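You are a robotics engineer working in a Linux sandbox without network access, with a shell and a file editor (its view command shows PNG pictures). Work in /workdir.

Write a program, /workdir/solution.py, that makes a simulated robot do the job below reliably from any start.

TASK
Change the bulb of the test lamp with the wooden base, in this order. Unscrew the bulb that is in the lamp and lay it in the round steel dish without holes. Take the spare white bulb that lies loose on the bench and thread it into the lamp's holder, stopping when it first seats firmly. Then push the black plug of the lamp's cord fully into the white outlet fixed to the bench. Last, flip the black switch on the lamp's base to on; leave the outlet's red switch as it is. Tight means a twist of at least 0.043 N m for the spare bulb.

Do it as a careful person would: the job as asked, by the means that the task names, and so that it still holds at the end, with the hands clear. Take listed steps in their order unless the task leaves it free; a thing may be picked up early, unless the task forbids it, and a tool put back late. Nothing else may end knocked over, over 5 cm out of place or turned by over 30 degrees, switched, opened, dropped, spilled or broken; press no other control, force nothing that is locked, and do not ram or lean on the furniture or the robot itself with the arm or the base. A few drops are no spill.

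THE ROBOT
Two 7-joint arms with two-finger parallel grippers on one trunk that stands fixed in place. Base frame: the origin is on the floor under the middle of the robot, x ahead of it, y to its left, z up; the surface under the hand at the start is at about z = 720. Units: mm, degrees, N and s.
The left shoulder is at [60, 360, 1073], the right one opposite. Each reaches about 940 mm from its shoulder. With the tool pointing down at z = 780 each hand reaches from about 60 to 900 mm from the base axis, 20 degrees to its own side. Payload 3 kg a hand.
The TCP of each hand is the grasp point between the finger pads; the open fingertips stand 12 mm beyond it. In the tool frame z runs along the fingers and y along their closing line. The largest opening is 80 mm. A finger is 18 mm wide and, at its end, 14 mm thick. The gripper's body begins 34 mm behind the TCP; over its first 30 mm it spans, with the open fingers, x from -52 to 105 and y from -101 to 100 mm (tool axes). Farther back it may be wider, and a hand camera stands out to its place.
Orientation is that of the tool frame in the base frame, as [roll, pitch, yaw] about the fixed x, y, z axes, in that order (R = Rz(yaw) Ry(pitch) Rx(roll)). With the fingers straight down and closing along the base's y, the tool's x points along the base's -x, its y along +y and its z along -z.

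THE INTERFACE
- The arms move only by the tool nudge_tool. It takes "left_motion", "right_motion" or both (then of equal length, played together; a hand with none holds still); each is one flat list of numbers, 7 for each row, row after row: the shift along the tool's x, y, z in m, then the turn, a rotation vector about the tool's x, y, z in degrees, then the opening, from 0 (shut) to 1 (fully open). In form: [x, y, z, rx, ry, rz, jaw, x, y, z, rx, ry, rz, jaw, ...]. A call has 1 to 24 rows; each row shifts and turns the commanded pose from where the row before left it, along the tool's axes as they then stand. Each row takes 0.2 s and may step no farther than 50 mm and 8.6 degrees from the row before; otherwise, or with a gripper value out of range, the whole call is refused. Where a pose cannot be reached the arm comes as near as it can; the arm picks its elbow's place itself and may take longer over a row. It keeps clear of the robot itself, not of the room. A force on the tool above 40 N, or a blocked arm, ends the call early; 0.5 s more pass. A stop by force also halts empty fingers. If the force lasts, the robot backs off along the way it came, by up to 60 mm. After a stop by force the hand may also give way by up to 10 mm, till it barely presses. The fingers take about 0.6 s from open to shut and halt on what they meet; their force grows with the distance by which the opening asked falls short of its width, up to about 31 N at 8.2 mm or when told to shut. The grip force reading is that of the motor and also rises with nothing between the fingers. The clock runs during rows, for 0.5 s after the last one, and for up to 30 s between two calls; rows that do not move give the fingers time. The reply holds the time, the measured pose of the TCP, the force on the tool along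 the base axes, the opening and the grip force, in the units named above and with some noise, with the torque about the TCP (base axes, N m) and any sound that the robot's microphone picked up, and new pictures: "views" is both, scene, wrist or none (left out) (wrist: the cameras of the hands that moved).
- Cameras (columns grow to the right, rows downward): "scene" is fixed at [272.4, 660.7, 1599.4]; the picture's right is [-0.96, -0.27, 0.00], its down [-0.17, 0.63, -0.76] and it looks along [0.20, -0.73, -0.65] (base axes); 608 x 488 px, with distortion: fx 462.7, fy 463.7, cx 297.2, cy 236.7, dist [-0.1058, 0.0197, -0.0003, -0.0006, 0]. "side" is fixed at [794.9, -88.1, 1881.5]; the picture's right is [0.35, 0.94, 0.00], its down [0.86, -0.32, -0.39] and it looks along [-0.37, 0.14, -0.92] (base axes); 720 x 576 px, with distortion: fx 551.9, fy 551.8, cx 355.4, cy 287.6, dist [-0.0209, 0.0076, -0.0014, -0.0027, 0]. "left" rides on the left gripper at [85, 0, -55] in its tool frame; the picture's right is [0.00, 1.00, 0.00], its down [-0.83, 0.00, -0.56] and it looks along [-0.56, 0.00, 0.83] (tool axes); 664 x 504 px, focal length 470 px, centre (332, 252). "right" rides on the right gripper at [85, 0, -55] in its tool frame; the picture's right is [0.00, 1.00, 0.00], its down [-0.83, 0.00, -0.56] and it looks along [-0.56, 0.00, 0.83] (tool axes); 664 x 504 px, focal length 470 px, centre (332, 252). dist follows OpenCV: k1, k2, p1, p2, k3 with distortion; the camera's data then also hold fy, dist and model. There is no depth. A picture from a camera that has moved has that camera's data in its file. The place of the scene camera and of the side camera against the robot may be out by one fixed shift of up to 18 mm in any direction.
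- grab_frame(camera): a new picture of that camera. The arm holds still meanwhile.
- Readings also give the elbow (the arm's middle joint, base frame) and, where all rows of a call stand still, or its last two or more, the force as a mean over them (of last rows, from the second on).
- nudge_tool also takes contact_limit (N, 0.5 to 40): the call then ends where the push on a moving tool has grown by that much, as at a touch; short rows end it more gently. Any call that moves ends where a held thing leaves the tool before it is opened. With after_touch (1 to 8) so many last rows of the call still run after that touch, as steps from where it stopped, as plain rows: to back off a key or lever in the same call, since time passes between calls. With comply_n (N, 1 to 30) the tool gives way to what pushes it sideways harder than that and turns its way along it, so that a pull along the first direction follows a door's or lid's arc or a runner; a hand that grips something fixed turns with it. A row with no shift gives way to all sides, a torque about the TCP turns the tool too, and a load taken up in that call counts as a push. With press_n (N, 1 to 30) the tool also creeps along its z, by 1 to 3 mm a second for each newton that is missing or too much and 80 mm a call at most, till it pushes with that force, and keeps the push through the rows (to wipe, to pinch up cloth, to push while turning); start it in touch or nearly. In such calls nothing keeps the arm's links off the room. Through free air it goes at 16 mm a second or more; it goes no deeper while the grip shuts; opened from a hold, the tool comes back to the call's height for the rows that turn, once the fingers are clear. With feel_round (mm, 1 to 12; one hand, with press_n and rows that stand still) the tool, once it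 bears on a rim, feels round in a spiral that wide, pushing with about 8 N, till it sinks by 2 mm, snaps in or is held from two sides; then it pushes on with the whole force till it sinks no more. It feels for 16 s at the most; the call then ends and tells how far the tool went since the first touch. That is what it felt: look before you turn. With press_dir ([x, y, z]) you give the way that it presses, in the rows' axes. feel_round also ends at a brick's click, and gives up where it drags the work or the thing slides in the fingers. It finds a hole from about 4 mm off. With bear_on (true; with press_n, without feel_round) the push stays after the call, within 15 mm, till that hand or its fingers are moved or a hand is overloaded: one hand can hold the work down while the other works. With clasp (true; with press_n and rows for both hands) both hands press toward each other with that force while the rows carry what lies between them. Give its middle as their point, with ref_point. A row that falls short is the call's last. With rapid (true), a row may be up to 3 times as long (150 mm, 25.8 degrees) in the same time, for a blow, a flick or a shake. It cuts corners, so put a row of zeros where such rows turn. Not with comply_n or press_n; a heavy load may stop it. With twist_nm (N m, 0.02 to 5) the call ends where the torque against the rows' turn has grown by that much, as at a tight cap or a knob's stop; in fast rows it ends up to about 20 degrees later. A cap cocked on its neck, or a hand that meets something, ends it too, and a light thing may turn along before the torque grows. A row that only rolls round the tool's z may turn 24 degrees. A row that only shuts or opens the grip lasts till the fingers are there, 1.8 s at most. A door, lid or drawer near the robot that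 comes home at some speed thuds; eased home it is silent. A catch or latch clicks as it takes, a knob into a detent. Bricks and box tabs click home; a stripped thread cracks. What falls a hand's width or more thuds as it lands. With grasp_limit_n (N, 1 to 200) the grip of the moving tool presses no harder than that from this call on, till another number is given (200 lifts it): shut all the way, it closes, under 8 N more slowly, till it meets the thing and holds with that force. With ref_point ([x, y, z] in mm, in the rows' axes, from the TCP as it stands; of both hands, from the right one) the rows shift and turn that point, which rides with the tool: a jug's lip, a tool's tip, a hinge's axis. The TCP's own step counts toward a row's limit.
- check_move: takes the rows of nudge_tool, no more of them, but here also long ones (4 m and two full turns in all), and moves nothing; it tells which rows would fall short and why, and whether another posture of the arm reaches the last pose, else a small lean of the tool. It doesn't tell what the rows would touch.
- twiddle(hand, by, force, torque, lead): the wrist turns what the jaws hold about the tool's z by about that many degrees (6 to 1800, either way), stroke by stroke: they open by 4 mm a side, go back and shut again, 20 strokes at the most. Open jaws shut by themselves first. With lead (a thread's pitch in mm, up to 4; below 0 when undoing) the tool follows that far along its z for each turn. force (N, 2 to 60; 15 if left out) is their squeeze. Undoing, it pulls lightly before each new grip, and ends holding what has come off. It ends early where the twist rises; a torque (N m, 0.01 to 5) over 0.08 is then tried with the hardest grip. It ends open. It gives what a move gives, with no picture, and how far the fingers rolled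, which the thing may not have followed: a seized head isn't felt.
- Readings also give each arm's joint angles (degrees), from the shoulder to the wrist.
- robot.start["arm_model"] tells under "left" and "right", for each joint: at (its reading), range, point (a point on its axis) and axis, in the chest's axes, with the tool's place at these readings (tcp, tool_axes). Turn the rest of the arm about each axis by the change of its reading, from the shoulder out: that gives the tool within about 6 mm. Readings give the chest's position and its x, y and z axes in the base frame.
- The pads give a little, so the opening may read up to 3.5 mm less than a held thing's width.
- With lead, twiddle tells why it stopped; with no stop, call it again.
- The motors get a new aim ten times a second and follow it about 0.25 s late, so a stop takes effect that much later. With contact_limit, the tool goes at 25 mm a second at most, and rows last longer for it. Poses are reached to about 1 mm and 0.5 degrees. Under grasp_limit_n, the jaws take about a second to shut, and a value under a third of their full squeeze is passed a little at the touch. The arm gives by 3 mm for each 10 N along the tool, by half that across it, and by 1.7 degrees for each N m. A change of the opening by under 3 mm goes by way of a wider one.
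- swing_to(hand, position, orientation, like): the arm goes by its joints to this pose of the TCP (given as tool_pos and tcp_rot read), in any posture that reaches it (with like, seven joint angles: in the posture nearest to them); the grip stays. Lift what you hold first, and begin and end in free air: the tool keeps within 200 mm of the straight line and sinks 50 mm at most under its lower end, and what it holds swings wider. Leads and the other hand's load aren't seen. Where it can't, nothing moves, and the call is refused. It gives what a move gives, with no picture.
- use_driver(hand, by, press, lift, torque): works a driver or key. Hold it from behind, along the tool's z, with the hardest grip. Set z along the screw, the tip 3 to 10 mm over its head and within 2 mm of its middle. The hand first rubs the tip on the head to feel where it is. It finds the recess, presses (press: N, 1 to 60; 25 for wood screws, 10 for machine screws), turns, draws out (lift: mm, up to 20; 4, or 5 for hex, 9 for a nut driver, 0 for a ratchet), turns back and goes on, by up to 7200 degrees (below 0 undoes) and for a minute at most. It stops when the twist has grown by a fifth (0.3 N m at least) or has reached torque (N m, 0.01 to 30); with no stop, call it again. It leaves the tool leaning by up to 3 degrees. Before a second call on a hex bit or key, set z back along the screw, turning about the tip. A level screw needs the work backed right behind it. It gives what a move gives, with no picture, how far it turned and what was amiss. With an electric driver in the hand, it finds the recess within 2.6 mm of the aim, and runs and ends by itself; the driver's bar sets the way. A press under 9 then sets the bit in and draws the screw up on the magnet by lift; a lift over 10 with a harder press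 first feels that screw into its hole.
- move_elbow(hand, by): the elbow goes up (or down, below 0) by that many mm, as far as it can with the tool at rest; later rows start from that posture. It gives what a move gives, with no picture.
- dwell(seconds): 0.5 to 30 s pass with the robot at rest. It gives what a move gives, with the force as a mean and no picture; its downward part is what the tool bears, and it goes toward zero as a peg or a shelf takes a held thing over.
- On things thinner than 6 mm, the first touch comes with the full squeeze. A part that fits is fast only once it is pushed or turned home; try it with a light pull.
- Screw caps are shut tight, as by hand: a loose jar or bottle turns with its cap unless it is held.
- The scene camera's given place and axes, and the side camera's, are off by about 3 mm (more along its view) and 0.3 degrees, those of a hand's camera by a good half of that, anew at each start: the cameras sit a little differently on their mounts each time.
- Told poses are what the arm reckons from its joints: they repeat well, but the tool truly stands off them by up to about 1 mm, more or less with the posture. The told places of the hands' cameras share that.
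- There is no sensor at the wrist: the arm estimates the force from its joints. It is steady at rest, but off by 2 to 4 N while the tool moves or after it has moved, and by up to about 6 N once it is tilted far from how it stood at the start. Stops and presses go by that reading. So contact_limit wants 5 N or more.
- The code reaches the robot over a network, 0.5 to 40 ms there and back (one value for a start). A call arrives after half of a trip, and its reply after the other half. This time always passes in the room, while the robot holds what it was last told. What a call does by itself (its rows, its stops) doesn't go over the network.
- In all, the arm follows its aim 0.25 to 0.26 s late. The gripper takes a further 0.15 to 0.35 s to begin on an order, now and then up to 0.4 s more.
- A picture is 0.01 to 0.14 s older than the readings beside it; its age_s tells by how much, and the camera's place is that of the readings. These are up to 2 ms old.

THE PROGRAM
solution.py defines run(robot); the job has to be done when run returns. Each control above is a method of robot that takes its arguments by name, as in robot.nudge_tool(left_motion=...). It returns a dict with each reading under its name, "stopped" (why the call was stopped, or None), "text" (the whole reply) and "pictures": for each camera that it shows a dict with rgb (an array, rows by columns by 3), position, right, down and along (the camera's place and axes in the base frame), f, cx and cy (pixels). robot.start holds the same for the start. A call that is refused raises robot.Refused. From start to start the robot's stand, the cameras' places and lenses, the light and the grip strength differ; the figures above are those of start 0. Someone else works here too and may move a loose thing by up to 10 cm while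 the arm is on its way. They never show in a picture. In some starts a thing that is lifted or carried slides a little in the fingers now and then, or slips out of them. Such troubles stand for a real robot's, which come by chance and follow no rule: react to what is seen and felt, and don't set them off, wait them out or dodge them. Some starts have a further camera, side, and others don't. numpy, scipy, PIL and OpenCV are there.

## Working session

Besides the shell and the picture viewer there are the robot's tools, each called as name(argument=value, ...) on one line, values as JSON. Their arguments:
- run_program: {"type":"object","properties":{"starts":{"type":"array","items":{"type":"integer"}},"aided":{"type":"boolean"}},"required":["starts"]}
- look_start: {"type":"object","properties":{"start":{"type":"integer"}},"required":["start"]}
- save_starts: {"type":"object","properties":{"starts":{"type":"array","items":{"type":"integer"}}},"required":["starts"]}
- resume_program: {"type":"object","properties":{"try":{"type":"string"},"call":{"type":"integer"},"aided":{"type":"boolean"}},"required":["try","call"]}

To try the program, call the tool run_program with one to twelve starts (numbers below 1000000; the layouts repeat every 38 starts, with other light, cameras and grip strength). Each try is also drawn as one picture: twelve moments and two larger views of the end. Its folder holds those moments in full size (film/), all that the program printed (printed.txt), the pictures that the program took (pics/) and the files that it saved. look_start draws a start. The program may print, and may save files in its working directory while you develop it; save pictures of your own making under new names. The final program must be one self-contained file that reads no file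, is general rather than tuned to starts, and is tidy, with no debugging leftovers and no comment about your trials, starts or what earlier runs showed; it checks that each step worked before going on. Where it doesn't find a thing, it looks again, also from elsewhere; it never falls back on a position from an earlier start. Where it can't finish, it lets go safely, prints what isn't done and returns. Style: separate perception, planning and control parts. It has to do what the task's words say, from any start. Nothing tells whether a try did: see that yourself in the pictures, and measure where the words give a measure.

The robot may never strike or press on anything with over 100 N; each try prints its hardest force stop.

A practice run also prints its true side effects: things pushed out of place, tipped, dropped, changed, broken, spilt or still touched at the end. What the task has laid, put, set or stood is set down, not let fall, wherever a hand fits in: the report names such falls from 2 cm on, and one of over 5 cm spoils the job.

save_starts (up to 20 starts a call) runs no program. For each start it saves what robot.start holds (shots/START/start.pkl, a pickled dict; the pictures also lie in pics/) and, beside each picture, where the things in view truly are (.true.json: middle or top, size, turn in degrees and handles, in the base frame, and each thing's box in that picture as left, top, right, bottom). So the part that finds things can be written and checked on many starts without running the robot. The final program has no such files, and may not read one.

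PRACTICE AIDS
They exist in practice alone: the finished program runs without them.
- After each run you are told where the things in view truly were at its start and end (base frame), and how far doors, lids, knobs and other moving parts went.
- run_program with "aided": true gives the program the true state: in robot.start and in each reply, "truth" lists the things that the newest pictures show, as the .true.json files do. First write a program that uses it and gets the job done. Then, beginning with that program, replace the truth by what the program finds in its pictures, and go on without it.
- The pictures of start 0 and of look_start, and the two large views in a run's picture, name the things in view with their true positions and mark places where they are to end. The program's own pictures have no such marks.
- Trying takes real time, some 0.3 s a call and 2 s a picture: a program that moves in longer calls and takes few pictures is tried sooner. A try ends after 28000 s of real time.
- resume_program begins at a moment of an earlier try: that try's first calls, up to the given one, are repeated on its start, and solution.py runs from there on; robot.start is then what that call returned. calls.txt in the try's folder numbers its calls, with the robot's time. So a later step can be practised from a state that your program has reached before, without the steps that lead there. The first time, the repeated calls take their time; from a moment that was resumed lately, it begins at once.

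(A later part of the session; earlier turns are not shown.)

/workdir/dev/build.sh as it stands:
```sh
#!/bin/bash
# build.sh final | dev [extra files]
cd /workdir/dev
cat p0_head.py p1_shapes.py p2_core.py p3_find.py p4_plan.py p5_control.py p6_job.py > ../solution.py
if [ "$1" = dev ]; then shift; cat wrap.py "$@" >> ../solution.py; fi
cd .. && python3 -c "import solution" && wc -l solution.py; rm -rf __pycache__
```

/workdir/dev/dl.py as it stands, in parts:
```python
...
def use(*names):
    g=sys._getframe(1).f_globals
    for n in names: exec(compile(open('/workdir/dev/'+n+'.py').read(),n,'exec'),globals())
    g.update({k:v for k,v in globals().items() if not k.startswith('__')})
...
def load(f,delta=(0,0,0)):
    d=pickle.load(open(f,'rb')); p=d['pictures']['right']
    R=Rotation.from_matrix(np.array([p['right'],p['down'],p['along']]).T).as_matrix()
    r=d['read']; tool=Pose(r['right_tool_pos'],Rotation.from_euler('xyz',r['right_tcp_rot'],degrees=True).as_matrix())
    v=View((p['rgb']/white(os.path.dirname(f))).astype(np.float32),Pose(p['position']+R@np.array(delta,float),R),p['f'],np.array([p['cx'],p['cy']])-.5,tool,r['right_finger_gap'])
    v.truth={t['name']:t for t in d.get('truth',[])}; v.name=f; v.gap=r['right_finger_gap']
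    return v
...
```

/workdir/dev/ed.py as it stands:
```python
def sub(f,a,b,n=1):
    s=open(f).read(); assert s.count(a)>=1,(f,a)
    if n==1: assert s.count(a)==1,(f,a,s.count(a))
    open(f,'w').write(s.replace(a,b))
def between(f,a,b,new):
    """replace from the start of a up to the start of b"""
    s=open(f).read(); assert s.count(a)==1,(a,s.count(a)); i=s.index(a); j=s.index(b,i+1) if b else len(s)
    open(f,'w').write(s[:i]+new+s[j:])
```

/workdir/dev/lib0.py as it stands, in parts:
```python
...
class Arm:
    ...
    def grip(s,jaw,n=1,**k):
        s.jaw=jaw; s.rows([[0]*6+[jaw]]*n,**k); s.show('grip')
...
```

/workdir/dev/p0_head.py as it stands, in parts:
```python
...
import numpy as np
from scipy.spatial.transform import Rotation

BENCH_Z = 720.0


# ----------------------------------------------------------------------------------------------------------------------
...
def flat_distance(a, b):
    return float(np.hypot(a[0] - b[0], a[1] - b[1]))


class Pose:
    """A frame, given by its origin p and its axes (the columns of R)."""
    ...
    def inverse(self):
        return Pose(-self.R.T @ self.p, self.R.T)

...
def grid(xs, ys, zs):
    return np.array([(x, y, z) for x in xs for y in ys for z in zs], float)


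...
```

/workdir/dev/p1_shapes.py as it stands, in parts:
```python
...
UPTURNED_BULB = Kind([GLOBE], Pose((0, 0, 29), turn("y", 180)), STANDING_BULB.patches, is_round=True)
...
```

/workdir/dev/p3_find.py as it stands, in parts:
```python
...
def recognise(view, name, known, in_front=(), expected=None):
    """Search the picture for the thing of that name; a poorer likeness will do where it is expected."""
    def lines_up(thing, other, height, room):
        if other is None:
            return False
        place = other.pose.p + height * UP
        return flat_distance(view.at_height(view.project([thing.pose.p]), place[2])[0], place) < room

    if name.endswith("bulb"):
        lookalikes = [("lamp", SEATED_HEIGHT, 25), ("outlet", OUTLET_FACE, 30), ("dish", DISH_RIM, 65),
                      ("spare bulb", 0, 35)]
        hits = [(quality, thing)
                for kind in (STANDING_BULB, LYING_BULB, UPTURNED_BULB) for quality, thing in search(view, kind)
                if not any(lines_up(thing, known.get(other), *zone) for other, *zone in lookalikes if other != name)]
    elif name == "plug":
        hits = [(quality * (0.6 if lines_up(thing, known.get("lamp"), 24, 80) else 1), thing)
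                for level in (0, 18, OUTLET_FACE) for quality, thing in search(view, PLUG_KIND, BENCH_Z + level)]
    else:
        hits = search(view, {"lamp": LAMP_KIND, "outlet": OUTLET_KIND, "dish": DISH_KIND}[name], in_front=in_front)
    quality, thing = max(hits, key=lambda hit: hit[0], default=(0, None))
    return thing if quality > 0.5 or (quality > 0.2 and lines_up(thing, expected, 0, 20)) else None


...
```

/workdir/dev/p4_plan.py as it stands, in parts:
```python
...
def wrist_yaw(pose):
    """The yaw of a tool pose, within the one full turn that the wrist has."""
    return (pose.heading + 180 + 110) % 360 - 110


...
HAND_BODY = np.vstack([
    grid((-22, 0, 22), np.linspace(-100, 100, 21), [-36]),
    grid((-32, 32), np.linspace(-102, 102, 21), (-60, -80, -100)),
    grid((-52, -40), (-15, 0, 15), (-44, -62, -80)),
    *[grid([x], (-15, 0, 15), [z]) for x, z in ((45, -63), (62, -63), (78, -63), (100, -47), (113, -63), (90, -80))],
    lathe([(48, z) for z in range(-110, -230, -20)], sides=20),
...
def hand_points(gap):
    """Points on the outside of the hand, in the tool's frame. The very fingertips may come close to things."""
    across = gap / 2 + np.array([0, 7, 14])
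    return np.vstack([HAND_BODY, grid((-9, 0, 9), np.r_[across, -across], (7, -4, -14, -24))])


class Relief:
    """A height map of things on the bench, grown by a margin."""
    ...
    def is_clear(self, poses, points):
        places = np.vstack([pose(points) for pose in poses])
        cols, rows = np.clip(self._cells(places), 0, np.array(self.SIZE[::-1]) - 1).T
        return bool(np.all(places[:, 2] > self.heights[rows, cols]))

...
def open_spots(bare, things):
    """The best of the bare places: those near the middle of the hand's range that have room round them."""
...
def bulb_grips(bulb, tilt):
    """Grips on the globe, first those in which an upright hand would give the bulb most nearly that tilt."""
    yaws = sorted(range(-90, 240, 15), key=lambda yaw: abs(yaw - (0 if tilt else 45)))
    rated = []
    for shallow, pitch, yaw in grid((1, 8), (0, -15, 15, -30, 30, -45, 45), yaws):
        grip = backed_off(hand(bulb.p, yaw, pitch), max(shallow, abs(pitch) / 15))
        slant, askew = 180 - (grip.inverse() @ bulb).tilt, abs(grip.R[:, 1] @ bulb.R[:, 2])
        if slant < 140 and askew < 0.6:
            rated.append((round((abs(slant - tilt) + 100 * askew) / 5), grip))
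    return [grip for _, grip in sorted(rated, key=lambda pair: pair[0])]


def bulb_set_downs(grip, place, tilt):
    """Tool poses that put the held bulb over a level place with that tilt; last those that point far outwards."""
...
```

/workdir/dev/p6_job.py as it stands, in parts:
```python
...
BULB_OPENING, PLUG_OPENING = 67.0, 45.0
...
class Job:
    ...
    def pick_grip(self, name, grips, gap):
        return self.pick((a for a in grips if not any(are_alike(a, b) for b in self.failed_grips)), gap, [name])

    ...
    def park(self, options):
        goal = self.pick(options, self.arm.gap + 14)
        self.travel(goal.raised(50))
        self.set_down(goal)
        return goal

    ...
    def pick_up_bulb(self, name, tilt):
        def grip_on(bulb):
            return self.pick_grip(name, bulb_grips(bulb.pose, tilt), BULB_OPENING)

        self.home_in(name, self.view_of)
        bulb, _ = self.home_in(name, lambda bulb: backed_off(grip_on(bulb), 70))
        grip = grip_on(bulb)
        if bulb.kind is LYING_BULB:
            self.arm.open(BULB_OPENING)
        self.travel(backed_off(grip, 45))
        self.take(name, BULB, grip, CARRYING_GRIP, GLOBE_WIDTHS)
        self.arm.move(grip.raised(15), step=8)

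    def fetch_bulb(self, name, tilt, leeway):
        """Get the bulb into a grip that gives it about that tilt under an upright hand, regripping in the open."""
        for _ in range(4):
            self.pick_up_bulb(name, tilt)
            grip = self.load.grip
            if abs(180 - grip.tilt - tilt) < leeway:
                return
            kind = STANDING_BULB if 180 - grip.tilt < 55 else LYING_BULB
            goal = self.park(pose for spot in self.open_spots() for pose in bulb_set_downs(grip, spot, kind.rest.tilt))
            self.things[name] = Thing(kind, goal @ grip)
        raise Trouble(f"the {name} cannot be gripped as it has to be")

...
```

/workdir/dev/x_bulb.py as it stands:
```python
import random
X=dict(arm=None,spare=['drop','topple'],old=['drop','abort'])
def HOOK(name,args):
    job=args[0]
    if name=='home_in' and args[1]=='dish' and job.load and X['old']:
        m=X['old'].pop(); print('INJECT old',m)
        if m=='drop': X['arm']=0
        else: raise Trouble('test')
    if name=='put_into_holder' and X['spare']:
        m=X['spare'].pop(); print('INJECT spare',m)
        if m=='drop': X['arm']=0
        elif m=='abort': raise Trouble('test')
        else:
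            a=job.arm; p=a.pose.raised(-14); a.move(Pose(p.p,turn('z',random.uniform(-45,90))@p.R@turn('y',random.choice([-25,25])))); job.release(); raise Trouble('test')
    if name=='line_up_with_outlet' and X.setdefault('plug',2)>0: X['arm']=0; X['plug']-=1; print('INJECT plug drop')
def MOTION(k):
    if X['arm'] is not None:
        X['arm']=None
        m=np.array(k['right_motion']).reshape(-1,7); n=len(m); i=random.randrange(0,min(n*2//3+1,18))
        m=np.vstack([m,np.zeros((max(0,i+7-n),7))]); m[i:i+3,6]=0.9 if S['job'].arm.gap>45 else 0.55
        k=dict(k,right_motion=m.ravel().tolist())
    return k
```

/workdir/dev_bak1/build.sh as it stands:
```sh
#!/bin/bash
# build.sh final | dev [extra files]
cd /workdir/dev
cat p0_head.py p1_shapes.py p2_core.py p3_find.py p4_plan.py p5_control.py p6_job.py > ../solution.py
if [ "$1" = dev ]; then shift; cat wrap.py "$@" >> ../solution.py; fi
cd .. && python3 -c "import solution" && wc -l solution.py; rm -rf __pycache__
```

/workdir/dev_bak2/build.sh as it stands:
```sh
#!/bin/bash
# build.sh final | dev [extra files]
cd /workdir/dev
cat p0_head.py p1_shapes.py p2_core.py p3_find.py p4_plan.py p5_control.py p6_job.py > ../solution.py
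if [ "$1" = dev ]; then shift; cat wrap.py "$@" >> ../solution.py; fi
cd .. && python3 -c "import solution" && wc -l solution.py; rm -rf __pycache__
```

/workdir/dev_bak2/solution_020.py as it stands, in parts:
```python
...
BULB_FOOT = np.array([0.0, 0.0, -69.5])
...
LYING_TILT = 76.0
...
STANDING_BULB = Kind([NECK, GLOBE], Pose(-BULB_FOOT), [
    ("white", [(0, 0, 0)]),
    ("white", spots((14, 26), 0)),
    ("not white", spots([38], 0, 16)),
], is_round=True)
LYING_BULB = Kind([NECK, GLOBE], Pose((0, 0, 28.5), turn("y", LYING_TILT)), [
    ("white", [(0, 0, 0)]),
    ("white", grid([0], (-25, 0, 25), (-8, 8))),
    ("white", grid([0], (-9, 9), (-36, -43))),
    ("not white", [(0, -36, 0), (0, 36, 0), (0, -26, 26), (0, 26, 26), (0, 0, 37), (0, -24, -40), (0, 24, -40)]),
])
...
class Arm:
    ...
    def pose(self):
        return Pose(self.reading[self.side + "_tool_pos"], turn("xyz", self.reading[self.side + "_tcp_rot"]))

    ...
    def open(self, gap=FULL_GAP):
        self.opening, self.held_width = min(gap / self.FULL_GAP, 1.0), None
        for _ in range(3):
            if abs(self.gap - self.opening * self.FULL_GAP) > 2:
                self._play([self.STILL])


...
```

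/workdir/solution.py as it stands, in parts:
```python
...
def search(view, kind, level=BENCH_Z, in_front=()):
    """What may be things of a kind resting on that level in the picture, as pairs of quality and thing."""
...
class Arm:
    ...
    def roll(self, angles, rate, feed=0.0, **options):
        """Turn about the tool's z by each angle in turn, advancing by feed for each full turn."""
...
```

```bash
cd /workdir/dev; ls ../shots/0/pics; python3 - <<'E'
import json,glob
for s in range(38):
    ys=set()
    for f in glob.glob('/workdir/shots/%d/pics/*.true.json'%s):
        d=json.load(open(f)); d=d if isinstance(d,list) else d.get('things',d)
        ys|={round((t.get('centre') or t.get('top'))[1]) for t in d if t['name']=='parts dish'}
    print(s,ys,end='; ')
E
cat > /tmp/e.py <<'E'
import sys; sys.path.insert(0,'/workdir/dev')
from ed import *
sub('p0_head.py','from scipy.spatial.transform import Rotation\n','from scipy.spatial.distance import cdist\nfrom scipy.spatial.transform import Rotation\n')
sub('p0_head.py','BENCH_Z = 720.0\n','BENCH_Z = 720.0\nSHOULDER, REACH = (60.0, -360.0), 880.0\n')
sub('p3_find.py','''    quality, thing = max(hits, key=lambda hit: hit[0], default=(0, None))
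''','''    in_reach = [hit for hit in hits if flat_distance(hit[1].pose.p, SHOULDER) < REACH]
    quality, thing = max(in_reach, key=lambda hit: hit[0], default=(0, None))
''')
sub('p4_plan.py','''        slant, askew = 180 - (grip.inverse() @ bulb).tilt, abs(grip.R[:, 1] @ bulb.R[:, 2])
        if slant < 140 and askew < 0.6:
''','''        held = grip.inverse() @ bulb
        slant, askew = 180 - held.tilt, abs(held.R[1, 2])
        cap_is_clear = cdist(held(grid([0], [0], (-40, -50, -58))), HAND_BODY).min() > 15
        if cap_is_clear and askew < 0.6:
''')
sub('p6_job.py','''        def grip_on(bulb):
            return self.pick_grip(name, bulb_grips(bulb.pose, tilt), BULB_OPENING)
''','''        def opening(bulb):
            return Arm.FULL_GAP if bulb.kind is STANDING_BULB else BULB_OPENING

        def grip_on(bulb):
            return self.pick_grip(name, bulb_grips(bulb.pose, tilt), opening(bulb))
''')
sub('p6_job.py','''        if bulb.kind is LYING_BULB:
            self.arm.open(BULB_OPENING)
''','''        self.arm.open(opening(bulb))
''')
sub('p6_job.py','''            grip = self.load.grip
            if abs(180 - grip.tilt - tilt) < leeway:
                return
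            kind = STANDING_BULB if 180 - grip.tilt < 55 else LYING_BULB
            goal = self.park(pose for spot in self.open_spots() for pose in bulb_set_downs(grip, spot, kind.rest.tilt))
''','''            grip, slant = self.load.grip, 180 - self.load.grip.tilt
            if abs(slant - tilt) < leeway:
                return
            kind, lie = (STANDING_BULB, 0) if slant < 55 else (LYING_BULB, max(LYING_TILT, slant - 30))
            goal = self.park(pose for spot in self.open_spots() for pose in bulb_set_downs(grip, spot, lie))
''')
E
python3 /tmp/e.py; cat > /tmp/t.py <<'E'
import sys,time,re; sys.path.insert(0,'/workdir/dev')
from dl import *; use('p0_head','p1_shapes','p2_core','p3_find','p4_plan')
np.set_printoptions(precision=1,suppress=True)
rel=Relief([],4)
for K,nm in ((STANDING_BULB,'st'),(LYING_BULB,'ly'),(UPTURNED_BULB,'up')):
  for tilt in (0,76):
    b=Pose((500,0,720))@K.rest
    t=time.time(); G=bulb_grips(b,tilt); t=time.time()-t
    ok=[g for g in G if rel.is_clear([g],hand_points(67))]
    g=ok[0] if ok else None
    print(nm,tilt,len(G),len(ok),'%.2fs'%t,g and (g.p,round(wrist_yaw(g)),round(180-g.tilt),(g.inverse()@b).p,round(180-(g.inverse()@b).tilt),(g.inverse()@b)(BULB_FOOT)))
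    if g:
        held=g.inverse()@b; sl=180-held.tilt; lie=0 if sl<55 else max(76,sl-30)
        print('   park',lie,sum(rel.is_clear([p],hand_points(72)) for p in bulb_set_downs(held,np.array([500,0,720.]),lie)))
E
timeout 100 python3 -u /tmp/t.py; grep -n "def bulb_grips" -A14 ../dev_bak2/solution_020.py; grep -n "def lift_out_of_holder" -A14 ../dev_bak2/solution_020.py
```

```text
000_left.json
000_left.png
000_left.true.json
000_right.json
000_right.png
000_right.true.json
000_scene.json
000_scene.png
000_scene.true.json
000_side.json
000_side.png
000_side.true.json
0 {190}; 1 {90}; 2 {140}; 3 {190}; 4 {90}; 5 {140}; 6 {190}; 7 {90}; 8 {140}; 9 {190}; 10 {90}; 11 {140}; 12 {190}; 13 {90}; 14 {140}; 15 {190}; 16 {90}; 17 {140}; 18 {90}; 19 {140}; 20 {90}; 21 {140}; 22 {90}; 23 {140}; 24 {90}; 25 {140}; 26 {90}; 27 {140}; 28 {90}; 29 {140}; 30 {90}; 31 {140}; 32 {90}; 33 {140}; 34 {90}; 35 {140}; 36 {90}; 37 {140}; st 0 308 308 0.01s (array([500. ,  -0. , 790.5]), 45, 0, array([0., 0., 1.]), 0, array([ 0. ,  0. , 70.5]))
   park 0 8
st 76 308 308 0.01s (array([497.9,   0. , 791.6]), 0, 45, array([0., 0., 3.]), 45, array([49.1,  0. , 52.1]))
   park 0 8
ly 0 140 120 0.01s (array([502.1,   0. , 750.6]), 0, 45, array([0., 0., 3.]), 31, array([35.8,  0. , 62.6]))
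   park 0 8
ly 76 140 120 0.01s (array([500. ,   0. , 749.5]), 0, 0, array([0., 0., 1.]), 76, array([67.4,  0. , 17.8]))
   park 76 8
up 0 22 22 0.01s (array([504. ,   4. , 754.7]), 45, 45, array([0., 0., 8.]), 135, array([ 49.1,   0. , -41.1]))
   park 105.0 8
up 76 22 22 0.01s (array([505.7,   0. , 754.7]), 0, 45, array([-0.,  0.,  8.]), 135, array([ 49.1,   0. , -41.1]))
   park 105.0 8
986:    def lift_out_of_holder(self):
987-        self.arm.roll([wrist_yaw(self.arm.pose)], 22)
988-        lamp = self.watch_lamp(self.eye.look(), turned=15)
989-        bulb = Pose(lamp.p).raised(LOOSE_HEIGHT)
990-        self.things["old bulb"] = Thing(STANDING_BULB, bulb)
991-        self.arm.move(self.pick(slanted_bulb_grips(bulb), but=["old bulb"]))
992-        self.take("old bulb", BULB, TURNING_GRIP, GLOBE_WIDTHS)
993-        start = self.arm.pose
994-        self.arm.move(start.raised(7), step=3)
995-        seen = follow_lamp(self.eye.look(), lamp, bulb.raised(7))
996-        if seen is None or seen.p[2] - lamp.p[2] > 3:
997-            self.arm.lean(start, 5)
998-            self.release()
999-            raise Trouble("the bulb still hangs in its thread")
1000-        self.arm.move(start.raised(40), step=10)
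```

```bash
cd /workdir/dev; ./build.sh dev x_bulb.py; awk 'length>120{print FILENAME": "FNR}' p*.py; python3 -m pyflakes ../solution.py 2>&1 | head
```

```text
1463 solution.py
python3.13: No module named pyflakes
```

run_program(starts=[0,1,2,3,5,6], aided=true)

```text
start 0: the program ran to its end; ended at 555 s after 476 calls; force stops 0; side effects: none; picture: runs/025_start0/film.png
truly, at the start (base frame, mm): test lamp middle [695.0, -130.0, 751.0], turned -90.0 degrees; lamp bulb middle [700.0, -130.0, 812.0], turned -90.0 degrees; parts dish top [480.0, 190.0, 734.0], turned -90.0 degrees; black lamp plug middle [535.0, -59.0, 727.0], turned -150.0 degrees; bench outlet middle [907.0, 19.0, 927.0], turned -90.0 degrees; lamp switch middle [656.0, -130.0, 755.0], turned to -12.0 degrees (shut -12.0, open 12.0)
truly, at the end (base frame, mm): test lamp middle [695.0, -129.0, 751.0], turned -97.0 degrees; lamp bulb middle [482.0, 191.0, 758.0], turned -60.0 degrees; parts dish top [480.0, 190.0, 734.0], turned -90.0 degrees; black lamp plug middle [620.0, 50.0, 766.0], turned -90.0 degrees; bench outlet middle [907.0, 19.0, 927.0], turned -90.0 degrees; lamp switch middle [658.0, -124.0, 755.0], turned to 12.0 degrees (shut -12.0, open 12.0); spare bulb middle [700.0, -130.0, 812.0], turned 135.0 degrees; lamp cord middle [575.0, -125.0, 746.0]; outlet switch middle [621.0, -2.0, 759.0], turned to 12.0 degrees (shut -12.0, open 12.0); insulating tape roll middle [340.0, -250.0, 729.0], turned -90.0 degrees; kitchen scale tare button middle [684.0, -395.0, 739.0], slid to -0.0 (shut 0.0, open 2.0); kitchen scale middle [770.0, -340.0, 729.0], turned -90.0 degrees; steel parts dish middle [480.0, 190.0, 741.0], turned -90.0 degrees
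truly, parts that move: lamp switch turns from -12 (shut) to 12 (open) degrees: -12 at the start, -12 to 12 on the way, 12 at the end; outlet switch turns from -12 (shut) to 12 (open) degrees: 12 at the start, 12 to 12 on the way, 12 at the end; kitchen scale tare button slides from 0 (shut) to 2 (open) mm: -0 at the start, -0 to -0 on the way, -0 at the end; black-plug drawer slides from 0 (shut) to 117 (open) mm: 0 at the start, 0 to 0 on the way, 0 at the end; blue-plug drawer slides from 0 (shut) to 117 (open) mm: 0 at the start, 0 to 0 on the way, 0 at the end; passed-goods drawer slides from 0 (shut) to 117 (open) mm: 0 at the start, 0 to 0 on the way, 0 at the end; grey-plug drawer slides from 0 (shut) to 117 (open) mm: 0 at the start, 0 to 0 on the way, 0 at the end; green-plug drawer slides from 0 (shut) to 117 (open) mm: 0 at the start, 0 to 0 on the way, 0 at the end
INJECT old abort
Setback: test.
INJECT old drop
Setback: what the hand held has slipped out.
INJECT spare topple
Setback: test.
INJECT spare drop
Setback: what the hand held has slipped out.
INJECT plug drop
Setback: what the hand held has slipped out.
Setback: the hand cannot get to where it is needed.
INJECT plug drop
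Setback: what the hand held has slipped out.
Setback: the hand cannot get to where it is needed.
Setback: the hand cannot get to where it is needed.
Done: the old bulb lies in the dish, and the lamp is lit.
t=555 pics=120 calls=476 mount [ 86.1  -0.3 -55.6]

start 1: the program ran to its end; ended at 671 s after 554 calls; force stops 0; side effects: none; picture: runs/025_start1/film.png
truly, at the start (base frame, mm): test lamp middle [695.0, -230.0, 751.0], turned -90.0 degrees; lamp bulb middle [700.0, -230.0, 812.0], turned -90.0 degrees; parts dish top [480.0, 90.0, 734.0], turned -90.0 degrees; black lamp plug middle [535.0, -159.0, 727.0], turned -150.0 degrees; bench outlet middle [907.0, -81.0, 927.0], turned -90.0 degrees; lamp switch middle [656.0, -230.0, 755.0], turned to -12.0 degrees (shut -12.0, open 12.0)
truly, at the end (base frame, mm): test lamp middle [696.0, -229.0, 751.0], turned -98.0 degrees; lamp bulb middle [492.0, 99.0, 758.0], turned 11.0 degrees; parts dish top [480.0, 90.0, 734.0], turned -90.0 degrees; black lamp plug middle [620.0, -50.0, 766.0], turned -90.0 degrees; bench outlet middle [907.0, -81.0, 927.0], turned -90.0 degrees; lamp switch middle [659.0, -224.0, 755.0], turned to 12.0 degrees (shut -12.0, open 12.0); spare bulb middle [701.0, -230.0, 812.0], turned 74.0 degrees; lamp cord middle [573.0, -237.0, 745.0]; outlet switch middle [621.0, -102.0, 759.0], turned to 12.0 degrees (shut -12.0, open 12.0); insulating tape roll middle [340.0, -350.0, 729.0], turned -90.0 degrees; kitchen scale tare button middle [684.0, -495.0, 739.0], slid to -0.0 (shut 0.0, open 2.0); kitchen scale middle [770.0, -440.0, 729.0], turned -90.0 degrees; steel parts dish middle [480.0, 90.0, 741.0], turned -90.0 degrees
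truly, parts that move: lamp switch turns from -12 (shut) to 12 (open) degrees: -12 at the start, -12 to 12 on the way, 12 at the end; outlet switch turns from -12 (shut) to 12 (open) degrees: 12 at the start, 12 to 12 on the way, 12 at the end; kitchen scale tare button slides from 0 (shut) to 2 (open) mm: -0 at the start, -0 to -0 on the way, -0 at the end; black-plug drawer slides from 0 (shut) to 117 (open) mm: 0 at the start, 0 to 0 on the way, 0 at the end; blue-plug drawer slides from 0 (shut) to 117 (open) mm: 0 at the start, 0 to 0 on the way, 0 at the end; grey-plug drawer slides from 0 (shut) to 117 (open) mm: 0 at the start, 0 to 0 on the way, 0 at the end; passed-goods drawer slides from 0 (shut) to 117 (open) mm: 0 at the start, 0 to 0 on the way, 0 at the end; green-plug drawer slides from 0 (shut) to 117 (open) mm: 0 at the start, 0 to 0 on the way, 0 at the end
INJECT old abort
Setback: test.
INJECT old drop
Setback: what the hand held has slipped out.
INJECT spare topple
Setback: test.
INJECT spare drop
Setback: what the hand held has slipped out.
INJECT plug drop
Setback: what the hand held has slipped out.
Setback: the hand cannot get to where it is needed.
INJECT plug drop
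Setback: what the hand held has slipped out.
Setback: the hand cannot get to where it is needed.
Setback: the plug does not stay where it was seen.
Setback: the plug does not stay where it was seen.
Done: the old bulb lies in the dish, and the lamp is lit.
t=672 pics=150 calls=554 mount [ 85.3   0.6 -53.7]

start 2: the program ran to its end; ended at 539 s after 476 calls; force stops 0; side effects: none; picture: runs/025_start2/film.png
truly, at the start (base frame, mm): test lamp middle [695.0, -180.0, 751.0], turned -90.0 degrees; lamp bulb middle [700.0, -180.0, 812.0], turned -90.0 degrees; parts dish top [480.0, 140.0, 734.0], turned -90.0 degrees; black lamp plug middle [535.0, -109.0, 727.0], turned -150.0 degrees; bench outlet middle [907.0, -31.0, 927.0], turned -90.0 degrees; lamp switch middle [656.0, -180.0, 755.0], turned to -12.0 degrees (shut -12.0, open 12.0)
truly, at the end (base frame, mm): test lamp middle [695.0, -180.0, 751.0], turned -98.0 degrees; lamp bulb middle [482.0, 139.0, 758.0], turned 82.0 degrees; parts dish top [480.0, 140.0, 734.0], turned -90.0 degrees; black lamp plug middle [620.0, 0.0, 766.0], turned -90.0 degrees; bench outlet middle [907.0, -31.0, 927.0], turned -90.0 degrees; lamp switch middle [658.0, -174.0, 755.0], turned to 12.0 degrees (shut -12.0, open 12.0); spare bulb middle [700.0, -181.0, 812.0], turned 136.0 degrees; lamp cord middle [572.0, -187.0, 746.0]; outlet switch middle [621.0, -52.0, 759.0], turned to 12.0 degrees (shut -12.0, open 12.0); insulating tape roll middle [340.0, -300.0, 729.0], turned -90.0 degrees; kitchen scale tare button middle [684.0, -445.0, 739.0], slid to -0.0 (shut 0.0, open 2.0); kitchen scale middle [770.0, -390.0, 729.0], turned -90.0 degrees; steel parts dish middle [480.0,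 140.0, 741.0], turned -90.0 degrees
truly, parts that move: lamp switch turns from -12 (shut) to 12 (open) degrees: -12 at the start, -12 to 12 on the way, 12 at the end; outlet switch turns from -12 (shut) to 12 (open) degrees: 12 at the start, 12 to 12 on the way, 12 at the end; kitchen scale tare button slides from 0 (shut) to 2 (open) mm: -0 at the start, -0 to -0 on the way, -0 at the end; black-plug drawer slides from 0 (shut) to 117 (open) mm: 0 at the start, 0 to 0 on the way, 0 at the end; blue-plug drawer slides from 0 (shut) to 117 (open) mm: 0 at the start, 0 to 0 on the way, 0 at the end; grey-plug drawer slides from 0 (shut) to 117 (open) mm: 0 at the start, 0 to 0 on the way, 0 at the end; passed-goods drawer slides from 0 (shut) to 117 (open) mm: 0 at the start, 0 to 0 on the way, 0 at the end; green-plug drawer slides from 0 (shut) to 117 (open) mm: 0 at the start, 0 to 0 on the way, 0 at the end
INJECT old abort
Setback: test.
INJECT old drop
Setback: what the hand held has slipped out.
INJECT spare topple
Setback: test.
INJECT spare drop
Setback: what the hand held has slipped out.
INJECT plug drop
Setback: what the hand held has slipped out.
Setback: the hand cannot get to where it is needed.
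INJECT plug drop
Setback: what the hand held has slipped out.
Setback: the hand cannot get to where it is needed.
Setback: the hand cannot get to where it is needed.
Done: the old bulb lies in the dish, and the lamp is lit.
t=539 pics=120 calls=476 mount [ 86.1  -0.2 -55.2]

start 3: the program ran to its end; ended at 565 s after 471 calls; force stops 0; side effects: none; picture: runs/025_start3/film.png
truly, at the start (base frame, mm): test lamp middle [695.0, -130.0, 751.0], turned -90.0 degrees; lamp bulb middle [700.0, -130.0, 812.0], turned -90.0 degrees; parts dish top [480.0, 190.0, 734.0], turned -90.0 degrees; black lamp plug middle [535.0, -59.0, 727.0], turned -150.0 degrees; bench outlet middle [907.0, 19.0, 927.0], turned -90.0 degrees; lamp switch middle [656.0, -130.0, 755.0], turned to -12.0 degrees (shut -12.0, open 12.0)
truly, at the end (base frame, mm): test lamp middle [694.0, -128.0, 751.0], turned -98.0 degrees; lamp bulb middle [482.0, 189.0, 758.0], turned 123.0 degrees; parts dish top [480.0, 190.0, 734.0], turned -90.0 degrees; black lamp plug middle [620.0, 51.0, 766.0], turned 90.0 degrees; bench outlet middle [907.0, 19.0, 927.0], turned -90.0 degrees; lamp switch middle [657.0, -123.0, 755.0], turned to 12.0 degrees (shut -12.0, open 12.0); spare bulb middle [699.0, -129.0, 812.0], turned 0.0 degrees; lamp cord middle [592.0, -77.0, 752.0]; outlet switch middle [621.0, -2.0, 759.0], turned to 12.0 degrees (shut -12.0, open 12.0); insulating tape roll middle [340.0, -249.0, 729.0], turned -90.0 degrees; kitchen scale tare button middle [684.0, -395.0, 739.0], slid to -0.0 (shut 0.0, open 2.0); kitchen scale middle [770.0, -340.0, 729.0], turned -90.0 degrees; steel parts dish middle [480.0, 190.0, 741.0], turned -90.0 degrees
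truly, parts that move: lamp switch turns from -12 (shut) to 12 (open) degrees: -12 at the start, -12 to 12 on the way, 12 at the end; outlet switch turns from -12 (shut) to 12 (open) degrees: 12 at the start, 12 to 12 on the way, 12 at the end; kitchen scale tare button slides from 0 (shut) to 2 (open) mm: -0 at the start, -0 to -0 on the way, -0 at the end; black-plug drawer slides from 0 (shut) to 117 (open) mm: 0 at the start, 0 to 0 on the way, 0 at the end; blue-plug drawer slides from 0 (shut) to 117 (open) mm: 0 at the start, 0 to 0 on the way, 0 at the end; grey-plug drawer slides from 0 (shut) to 117 (open) mm: 0 at the start, 0 to 0 on the way, 0 at the end; passed-goods drawer slides from 0 (shut) to 117 (open) mm: 0 at the start, 0 to 0 on the way, 0 at the end; green-plug drawer slides from 0 (shut) to 117 (open) mm: 0 at the start, 0 to 0 on the way, 0 at the end
INJECT old abort
Setback: test.
INJECT old drop
Setback: what the hand held has slipped out.
INJECT spare topple
Setback: test.
INJECT spare drop
Setback: what the hand held has slipped out.
INJECT plug drop
Setback: what the hand held has slipped out.
Setback: the hand cannot get to where it is needed.
INJECT plug drop
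Setback: what the hand held has slipped out.
Setback: the hand cannot get to where it is needed.
Done: the old bulb lies in the dish, and the lamp is lit.
t=565 pics=119 calls=471 mount [ 85.2   0.2 -54.2]

start 5: the program ran to its end; ended at 506 s after 430 calls; force stops 0; side effects: none; picture: runs/025_start5/film.png
truly, at the start (base frame, mm): test lamp middle [695.0, -180.0, 751.0], turned -90.0 degrees; lamp bulb middle [700.0, -180.0, 812.0], turned -90.0 degrees; parts dish top [480.0, 140.0, 734.0], turned -90.0 degrees; black lamp plug middle [535.0, -109.0, 727.0], turned -150.0 degrees; bench outlet middle [907.0, -31.0, 927.0], turned -90.0 degrees; lamp switch middle [656.0, -180.0, 755.0], turned to -12.0 degrees (shut -12.0, open 12.0)
truly, at the end (base frame, mm): test lamp middle [695.0, -179.0, 751.0], turned -104.0 degrees; lamp bulb middle [478.0, 140.0, 758.0], turned 70.0 degrees; parts dish top [480.0, 140.0, 734.0], turned -90.0 degrees; black lamp plug middle [620.0, 0.0, 766.0], turned -90.0 degrees; bench outlet middle [907.0, -31.0, 927.0], turned -90.0 degrees; lamp switch middle [658.0, -170.0, 755.0], turned to 12.0 degrees (shut -12.0, open 12.0); spare bulb middle [700.0, -181.0, 812.0], turned 40.0 degrees; lamp cord middle [565.0, -183.0, 746.0]; outlet switch middle [621.0, -52.0, 759.0], turned to 12.0 degrees (shut -12.0, open 12.0); insulating tape roll middle [340.0, -300.0, 729.0], turned -90.0 degrees; kitchen scale tare button middle [684.0, -445.0, 739.0], slid to -0.0 (shut 0.0, open 2.0); kitchen scale middle [770.0, -390.0, 729.0], turned -90.0 degrees; steel parts dish middle [480.0, 140.0, 741.0], turned -90.0 degrees
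truly, parts that move: lamp switch turns from -12 (shut) to 12 (open) degrees: -12 at the start, -12 to 12 on the way, 12 at the end; outlet switch turns from -12 (shut) to 12 (open) degrees: 12 at the start, 12 to 12 on the way, 12 at the end; kitchen scale tare button slides from 0 (shut) to 2 (open) mm: -0 at the start, -0 to -0 on the way, -0 at the end; black-plug drawer slides from 0 (shut) to 117 (open) mm: 0 at the start, 0 to 0 on the way, 0 at the end; blue-plug drawer slides from 0 (shut) to 117 (open) mm: 0 at the start, 0 to 0 on the way, 0 at the end; grey-plug drawer slides from 0 (shut) to 117 (open) mm: 0 at the start, 0 to 0 on the way, 0 at the end; passed-goods drawer slides from 0 (shut) to 117 (open) mm: 0 at the start, 0 to 0 on the way, 0 at the end; green-plug drawer slides from 0 (shut) to 117 (open) mm: 0 at the start, 0 to 0 on the way, 0 at the end
INJECT old abort
Setback: test.
INJECT old drop
Setback: what the hand held has slipped out.
INJECT spare topple
Setback: test.
INJECT spare drop
Setback: what the hand held has slipped out.
INJECT plug drop
Setback: what the hand held has slipped out.
Setback: the hand cannot get to where it is needed.
INJECT plug drop
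Setback: what the hand held has slipped out.
Done: the old bulb lies in the dish, and the lamp is lit.
t=506 pics=116 calls=430 mount [ 85.3   1.6 -57.5]

start 6: the program ran to its end; ended at 538 s after 461 calls; force stops 0; side effects: none; picture: runs/025_start6/film.png
truly, at the start (base frame, mm): test lamp middle [695.0, -130.0, 751.0], turned -90.0 degrees; lamp bulb middle [700.0, -130.0, 812.0], turned -90.0 degrees; parts dish top [480.0, 190.0, 734.0], turned -90.0 degrees; black lamp plug middle [535.0, -59.0, 727.0], turned -150.0 degrees; bench outlet middle [907.0, 19.0, 927.0], turned -90.0 degrees; lamp switch middle [656.0, -130.0, 755.0], turned to -12.0 degrees (shut -12.0, open 12.0)
truly, at the end (base frame, mm): test lamp middle [696.0, -130.0, 751.0], turned -99.0 degrees; lamp bulb middle [477.0, 190.0, 758.0], turned -96.0 degrees; parts dish top [480.0, 190.0, 734.0], turned -90.0 degrees; black lamp plug middle [620.0, 51.0, 766.0], turned 90.0 degrees; bench outlet middle [907.0, 19.0, 927.0], turned -90.0 degrees; lamp switch middle [659.0, -124.0, 755.0], turned to 12.0 degrees (shut -12.0, open 12.0); spare bulb middle [701.0, -130.0, 812.0], turned 135.0 degrees; lamp cord middle [594.0, -90.0, 748.0]; outlet switch middle [621.0, -2.0, 759.0], turned to 12.0 degrees (shut -12.0, open 12.0); insulating tape roll middle [340.0, -250.0, 729.0], turned -90.0 degrees; kitchen scale tare button middle [684.0, -395.0, 739.0], slid to -0.0 (shut 0.0, open 2.0); kitchen scale middle [770.0, -340.0, 729.0], turned -90.0 degrees; steel parts dish middle [480.0, 190.0, 741.0], turned -90.0 degrees
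truly, parts that move: lamp switch turns from -12 (shut) to 12 (open) degrees: -12 at the start, -12 to 12 on the way, 12 at the end; outlet switch turns from -12 (shut) to 12 (open) degrees: 12 at the start, 12 to 12 on the way, 12 at the end; kitchen scale tare button slides from 0 (shut) to 2 (open) mm: -0 at the start, -0 to -0 on the way, -0 at the end; black-plug drawer slides from 0 (shut) to 117 (open) mm: 0 at the start, 0 to 0 on the way, 0 at the end; blue-plug drawer slides from 0 (shut) to 117 (open) mm: 0 at the start, 0 to 0 on the way, 0 at the end; grey-plug drawer slides from 0 (shut) to 117 (open) mm: 0 at the start, 0 to 0 on the way, 0 at the end; passed-goods drawer slides from 0 (shut) to 117 (open) mm: 0 at the start, 0 to 0 on the way, 0 at the end; green-plug drawer slides from 0 (shut) to 117 (open) mm: 0 at the start, 0 to 0 on the way, 0 at the end
INJECT old abort
Setback: test.
INJECT old drop
Setback: what the hand held has slipped out.
INJECT spare topple
Setback: test.
INJECT spare drop
Setback: what the hand held has slipped out.
INJECT plug drop
Setback: what the hand held has slipped out.
Setback: the hand cannot get to where it is needed.
INJECT plug drop
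Setback: what the hand held has slipped out.
Setback: the hand cannot get to where it is needed.
Done: the old bulb lies in the dish, and the lamp is lit.
t=538 pics=122 calls=461 mount [ 85.5   0.6 -58.7]
```

```bash
cd /workdir; for s in 0 5; do awk '/>> screw_in/{on=1} on{print} /plug_in/{on=0}' runs/025_start$s/log.txt | grep -E "mv roll|TRUE (test lamp|spare)" | tail -24 | cut -c1-170; echo; done
```

```text
 341.4 c289     mv roll  [700.8, -130.7, 833.9] [-179.9, 0.2, -113.2] F [0.6, -0.7, 2.7] Tz -0.2 g 56.1 j1 -19.6  
 341.4 c290       TRUE spare bulb [700.0, -130.0, 813.0] -150.0 0
 342.3 c291     mv roll  [700.8, -130.7, 833.8] [-179.9, 0.2, -121.1] F [0.3, -1.2, 2.2] Tz -0.22 g 56.1 j1 -18.7  
 342.3 c292       TRUE spare bulb [700.0, -130.0, 813.0] -158.0 0
 343.1 c293     mv roll  [700.8, -130.9, 833.8] [-179.9, 0.1, -129.1] F [-0.5, -2.1, 4.1] Tz -0.02 g 56.1 j1 -17.8  
 343.1 c294       TRUE spare bulb [700.0, -130.0, 813.0] -166.0 0
 343.9 c295     mv roll  [700.8, -131.0, 833.7] [-179.9, 0.1, -136.9] F [-0.2, -3.0, 3.2] Tz -0.04 g 56.1 j1 -17.7  
 343.9 c296       TRUE spare bulb [700.0, -130.0, 812.0] -173.0 0
 344.8 c297     mv roll  [700.8, -131.1, 833.7] [180.0, 0.3, -145.2] F [1.3, -3.0, 2.8] Tz 0.03 g 56.1 j1 -16.8  
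 344.8 c298       TRUE spare bulb [700.0, -130.0, 812.0] 178.0 0
 345.6 c299     mv roll  [700.9, -131.0, 833.6] [-179.9, 0.3, -153.1] F [0.7, -2.3, 2.7] Tz -0.05 g 56.1 j1 -15.7  
 345.6 c300       TRUE spare bulb [700.0, -130.0, 812.0] 170.0 0
 346.4 c301     mv roll  [700.9, -131.1, 833.5] [-179.9, 0.3, -160.8] F [0.0, -2.0, 3.7] Tz -0.1 g 56.1 j1 -14.7  
 346.4 c302       TRUE spare bulb [700.0, -130.0, 812.0] 163.0 0
 347.2 c303     mv roll  [700.9, -131.3, 833.4] [179.9, 0.3, -168.9] F [1.8, 0.6, 1.9] Tz -0.06 g 56.1 j1 -13.7  
 347.2 c304       TRUE spare bulb [700.0, -130.0, 812.0] 155.0 0
 348.1 c305     mv roll  [700.9, -131.2, 833.3] [-180.0, 0.3, -176.6] F [-0.5, -1.4, 5.3] Tz -0.18 g 56.1 j1 -12.5  
 348.1 c306       TRUE spare bulb [700.0, -130.0, 812.0] 147.0 0
 348.9 c307     mv roll  [700.9, -131.1, 833.1] [179.7, 0.3, 175.3] F [3.2, 1.2, 4.0] Tz -0.04 g 56.1 j1 -12.5  
 348.9 c308       TRUE test lamp [695.0, -130.0, 751.0] -93.0 0
 348.9 c308       TRUE spare bulb [700.0, -130.0, 812.0] 139.0 0
 350.3 c309     mv roll {'press_n': 4} [701.0, -131.0, 832.9] [179.9, 0.1, 170.6] F [1.8, 0.2, 6.5] Tz -0.02 g 56.1 j1 -11.6  
 350.3 c310       TRUE test lamp [695.0, -129.0, 751.0] -97.0 0
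 350.3 c310       TRUE spare bulb [700.0, -130.0, 812.0] 135.0 0

 348.8 c294       TRUE spare bulb [700.0, -181.0, 813.0] 115.0 0
 349.7 c295     mv roll  [700.2, -180.6, 833.6] [-180.0, 0.2, -129.7] F [-2.5, 0.8, 1.6] Tz 0.03 g 58.5 j1 -24.5  
 349.7 c296       TRUE spare bulb [700.0, -181.0, 813.0] 107.0 0
 350.5 c297     mv roll  [700.1, -180.8, 833.5] [180.0, 0.3, -137.5] F [-2.4, 1.2, 3.0] Tz -0.02 g 58.5 j1 -24.4  
 350.5 c298       TRUE spare bulb [700.0, -181.0, 812.0] 99.0 0
 351.4 c299     mv roll  [700.1, -180.8, 833.4] [-180.0, 0.3, -145.6] F [-2.1, 1.3, 1.6] Tz 0.0 g 58.5 j1 -23.5  
 351.4 c300       TRUE spare bulb [700.0, -181.0, 812.0] 91.0 0
 352.2 c301     mv roll  [700.2, -180.9, 833.3] [180.0, -0.1, -153.6] F [-0.9, 1.6, 2.4] Tz 0.14 g 58.5 j1 -22.2  
 352.2 c302       TRUE spare bulb [700.0, -181.0, 812.0] 83.0 0
 353.1 c303     mv roll  [700.1, -180.9, 833.2] [-180.0, 0.0, -161.4] F [0.6, 0.2, 2.8] Tz -0.12 g 58.5 j1 -21.2  
 353.1 c304       TRUE spare bulb [700.0, -181.0, 812.0] 75.0 0
 353.9 c305     mv roll  [700.1, -180.9, 833.1] [180.0, 0.0, -169.4] F [-0.1, -0.5, 2.5] Tz -0.05 g 58.5 j1 -20.1  
 353.9 c306       TRUE spare bulb [700.0, -181.0, 812.0] 67.0 0
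 354.8 c307     mv roll  [700.1, -180.9, 833.1] [180.0, 0.1, -177.6] F [0.1, 0.6, 2.2] Tz 0.07 g 58.5 j1 -19.8  
 354.8 c308       TRUE spare bulb [700.0, -181.0, 812.0] 59.0 0
 355.6 c309     mv roll  [700.1, -180.4, 833.0] [179.9, 0.1, 175.1] F [0.2, 0.3, 5.4] Tz 0.27 g 58.5 j1 -18.8  
 355.6 c310       TRUE test lamp [695.0, -180.0, 751.0] -92.0 0
 355.6 c310       TRUE spare bulb [700.0, -180.0, 812.0] 52.0 0
 356.4 c311     mv roll  [699.7, -180.9, 832.6] [179.9, 0.2, 166.5] F [-0.4, 0.2, 3.1] Tz 0.09 g 58.5 j1 -17.5  
 356.4 c312       TRUE test lamp [695.0, -180.0, 751.0] -100.0 0
 356.4 c312       TRUE spare bulb [700.0, -181.0, 812.0] 44.0 0
 357.9 c313     mv roll {'press_n': 4} [699.8, -180.9, 832.5] [-180.0, 0.2, 161.7] F [0.0, 0.5, 2.8] Tz 0.1 g 58.5 j1 -16.7  
 357.9 c314       TRUE test lamp [695.0, -179.0, 751.0] -104.0 0
 357.9 c314       TRUE spare bulb [700.0, -181.0, 812.0] 40.0 0
```

View /workdir/runs/025_start3/film.png

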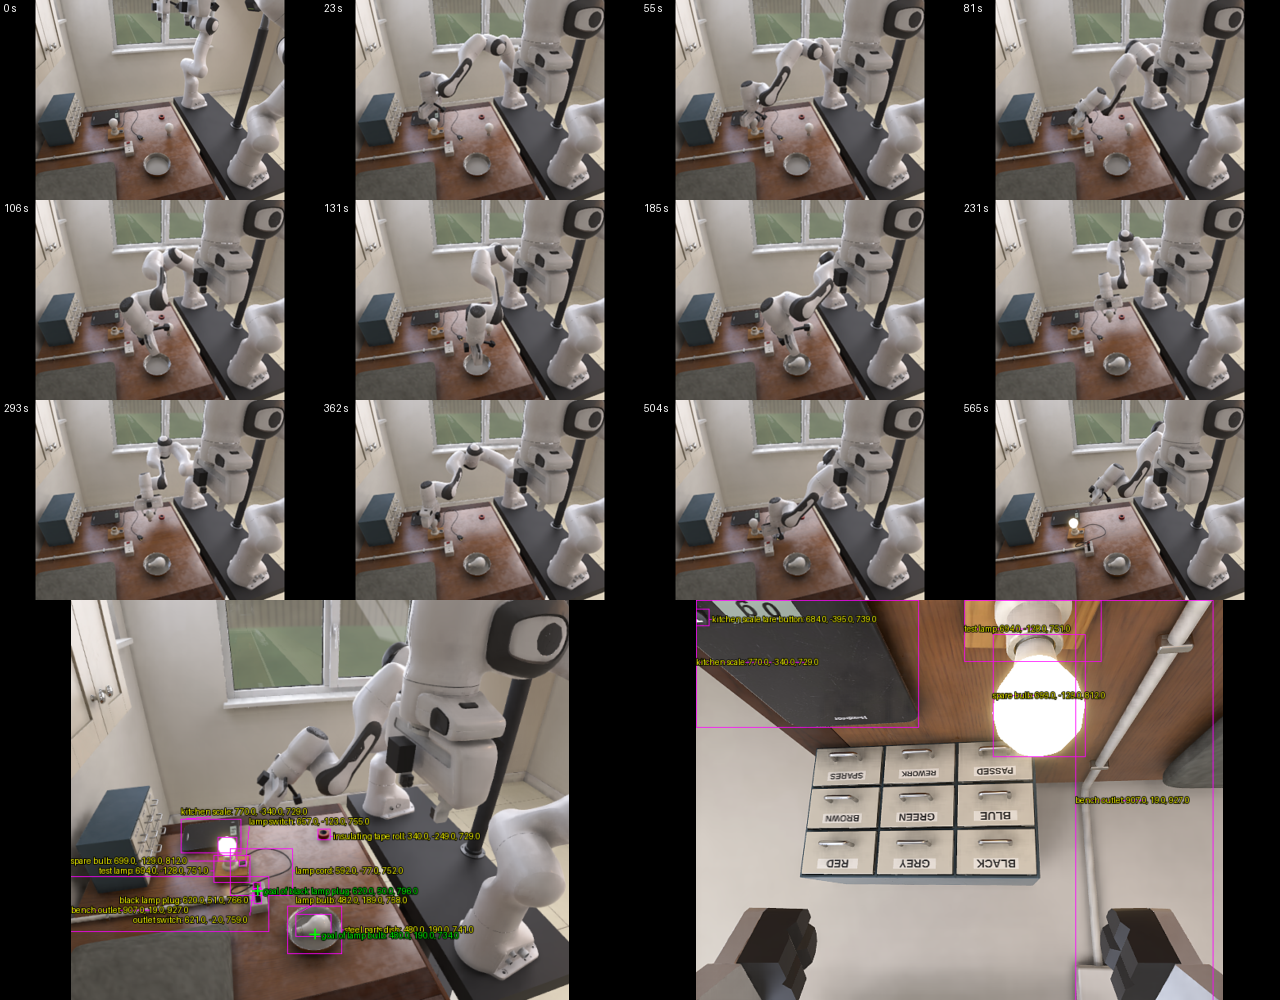

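```bash
cd /workdir; cat > /tmp/t.py <<'E'
import re,glob,numpy as np
free=[];last=[];press=[]
for f in sorted(glob.glob('runs/0[12]*/log.txt')):
    L=open(f).read().split('\n')
    i=[k for k,l in enumerate(L) if '>> screw_in' in l]
    if not i: continue
    R=[]
    for l in L[i[-1]:]:
        if '>> release' in l or '>> home_in' in l: break
        m=re.search(r'mv roll.*Tz (\S+) g (\S+)',l)
        if m and float(m[2])<65: R.append((float(m[1]),'press_n' in l))
    if len(R)>8 and R[-1][1] and not R[-2][1]:
        press.append(R[-1][0]); last.append(R[-2][0]); free+=[r[0] for r in R[-12:-4] if not r[1]]
for n,a in (('free',free),('lamp follows',last),('follows under push',press)):
    a=np.array(a); print(n,len(a),'mean %.3f sd %.3f se %.3f'%(a.mean(),a.std(),a.std()/len(a)**.5))
E
python3 /tmp/t.py; ls runs | tail -3; tail -3 solution.py
```

```text
free 264 mean -0.004 sd 0.095 se 0.006
lamp follows 33 mean 0.149 sd 0.113 se 0.020
follows under push 33 mean 0.210 sd 0.116 se 0.020
025_start3
025_start5
025_start6
        m=np.vstack([m,np.zeros((max(0,i+7-n),7))]); m[i:i+3,6]=0.9 if S['job'].arm.gap>45 else 0.55
        k=dict(k,right_motion=m.ravel().tolist())
    return k
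```

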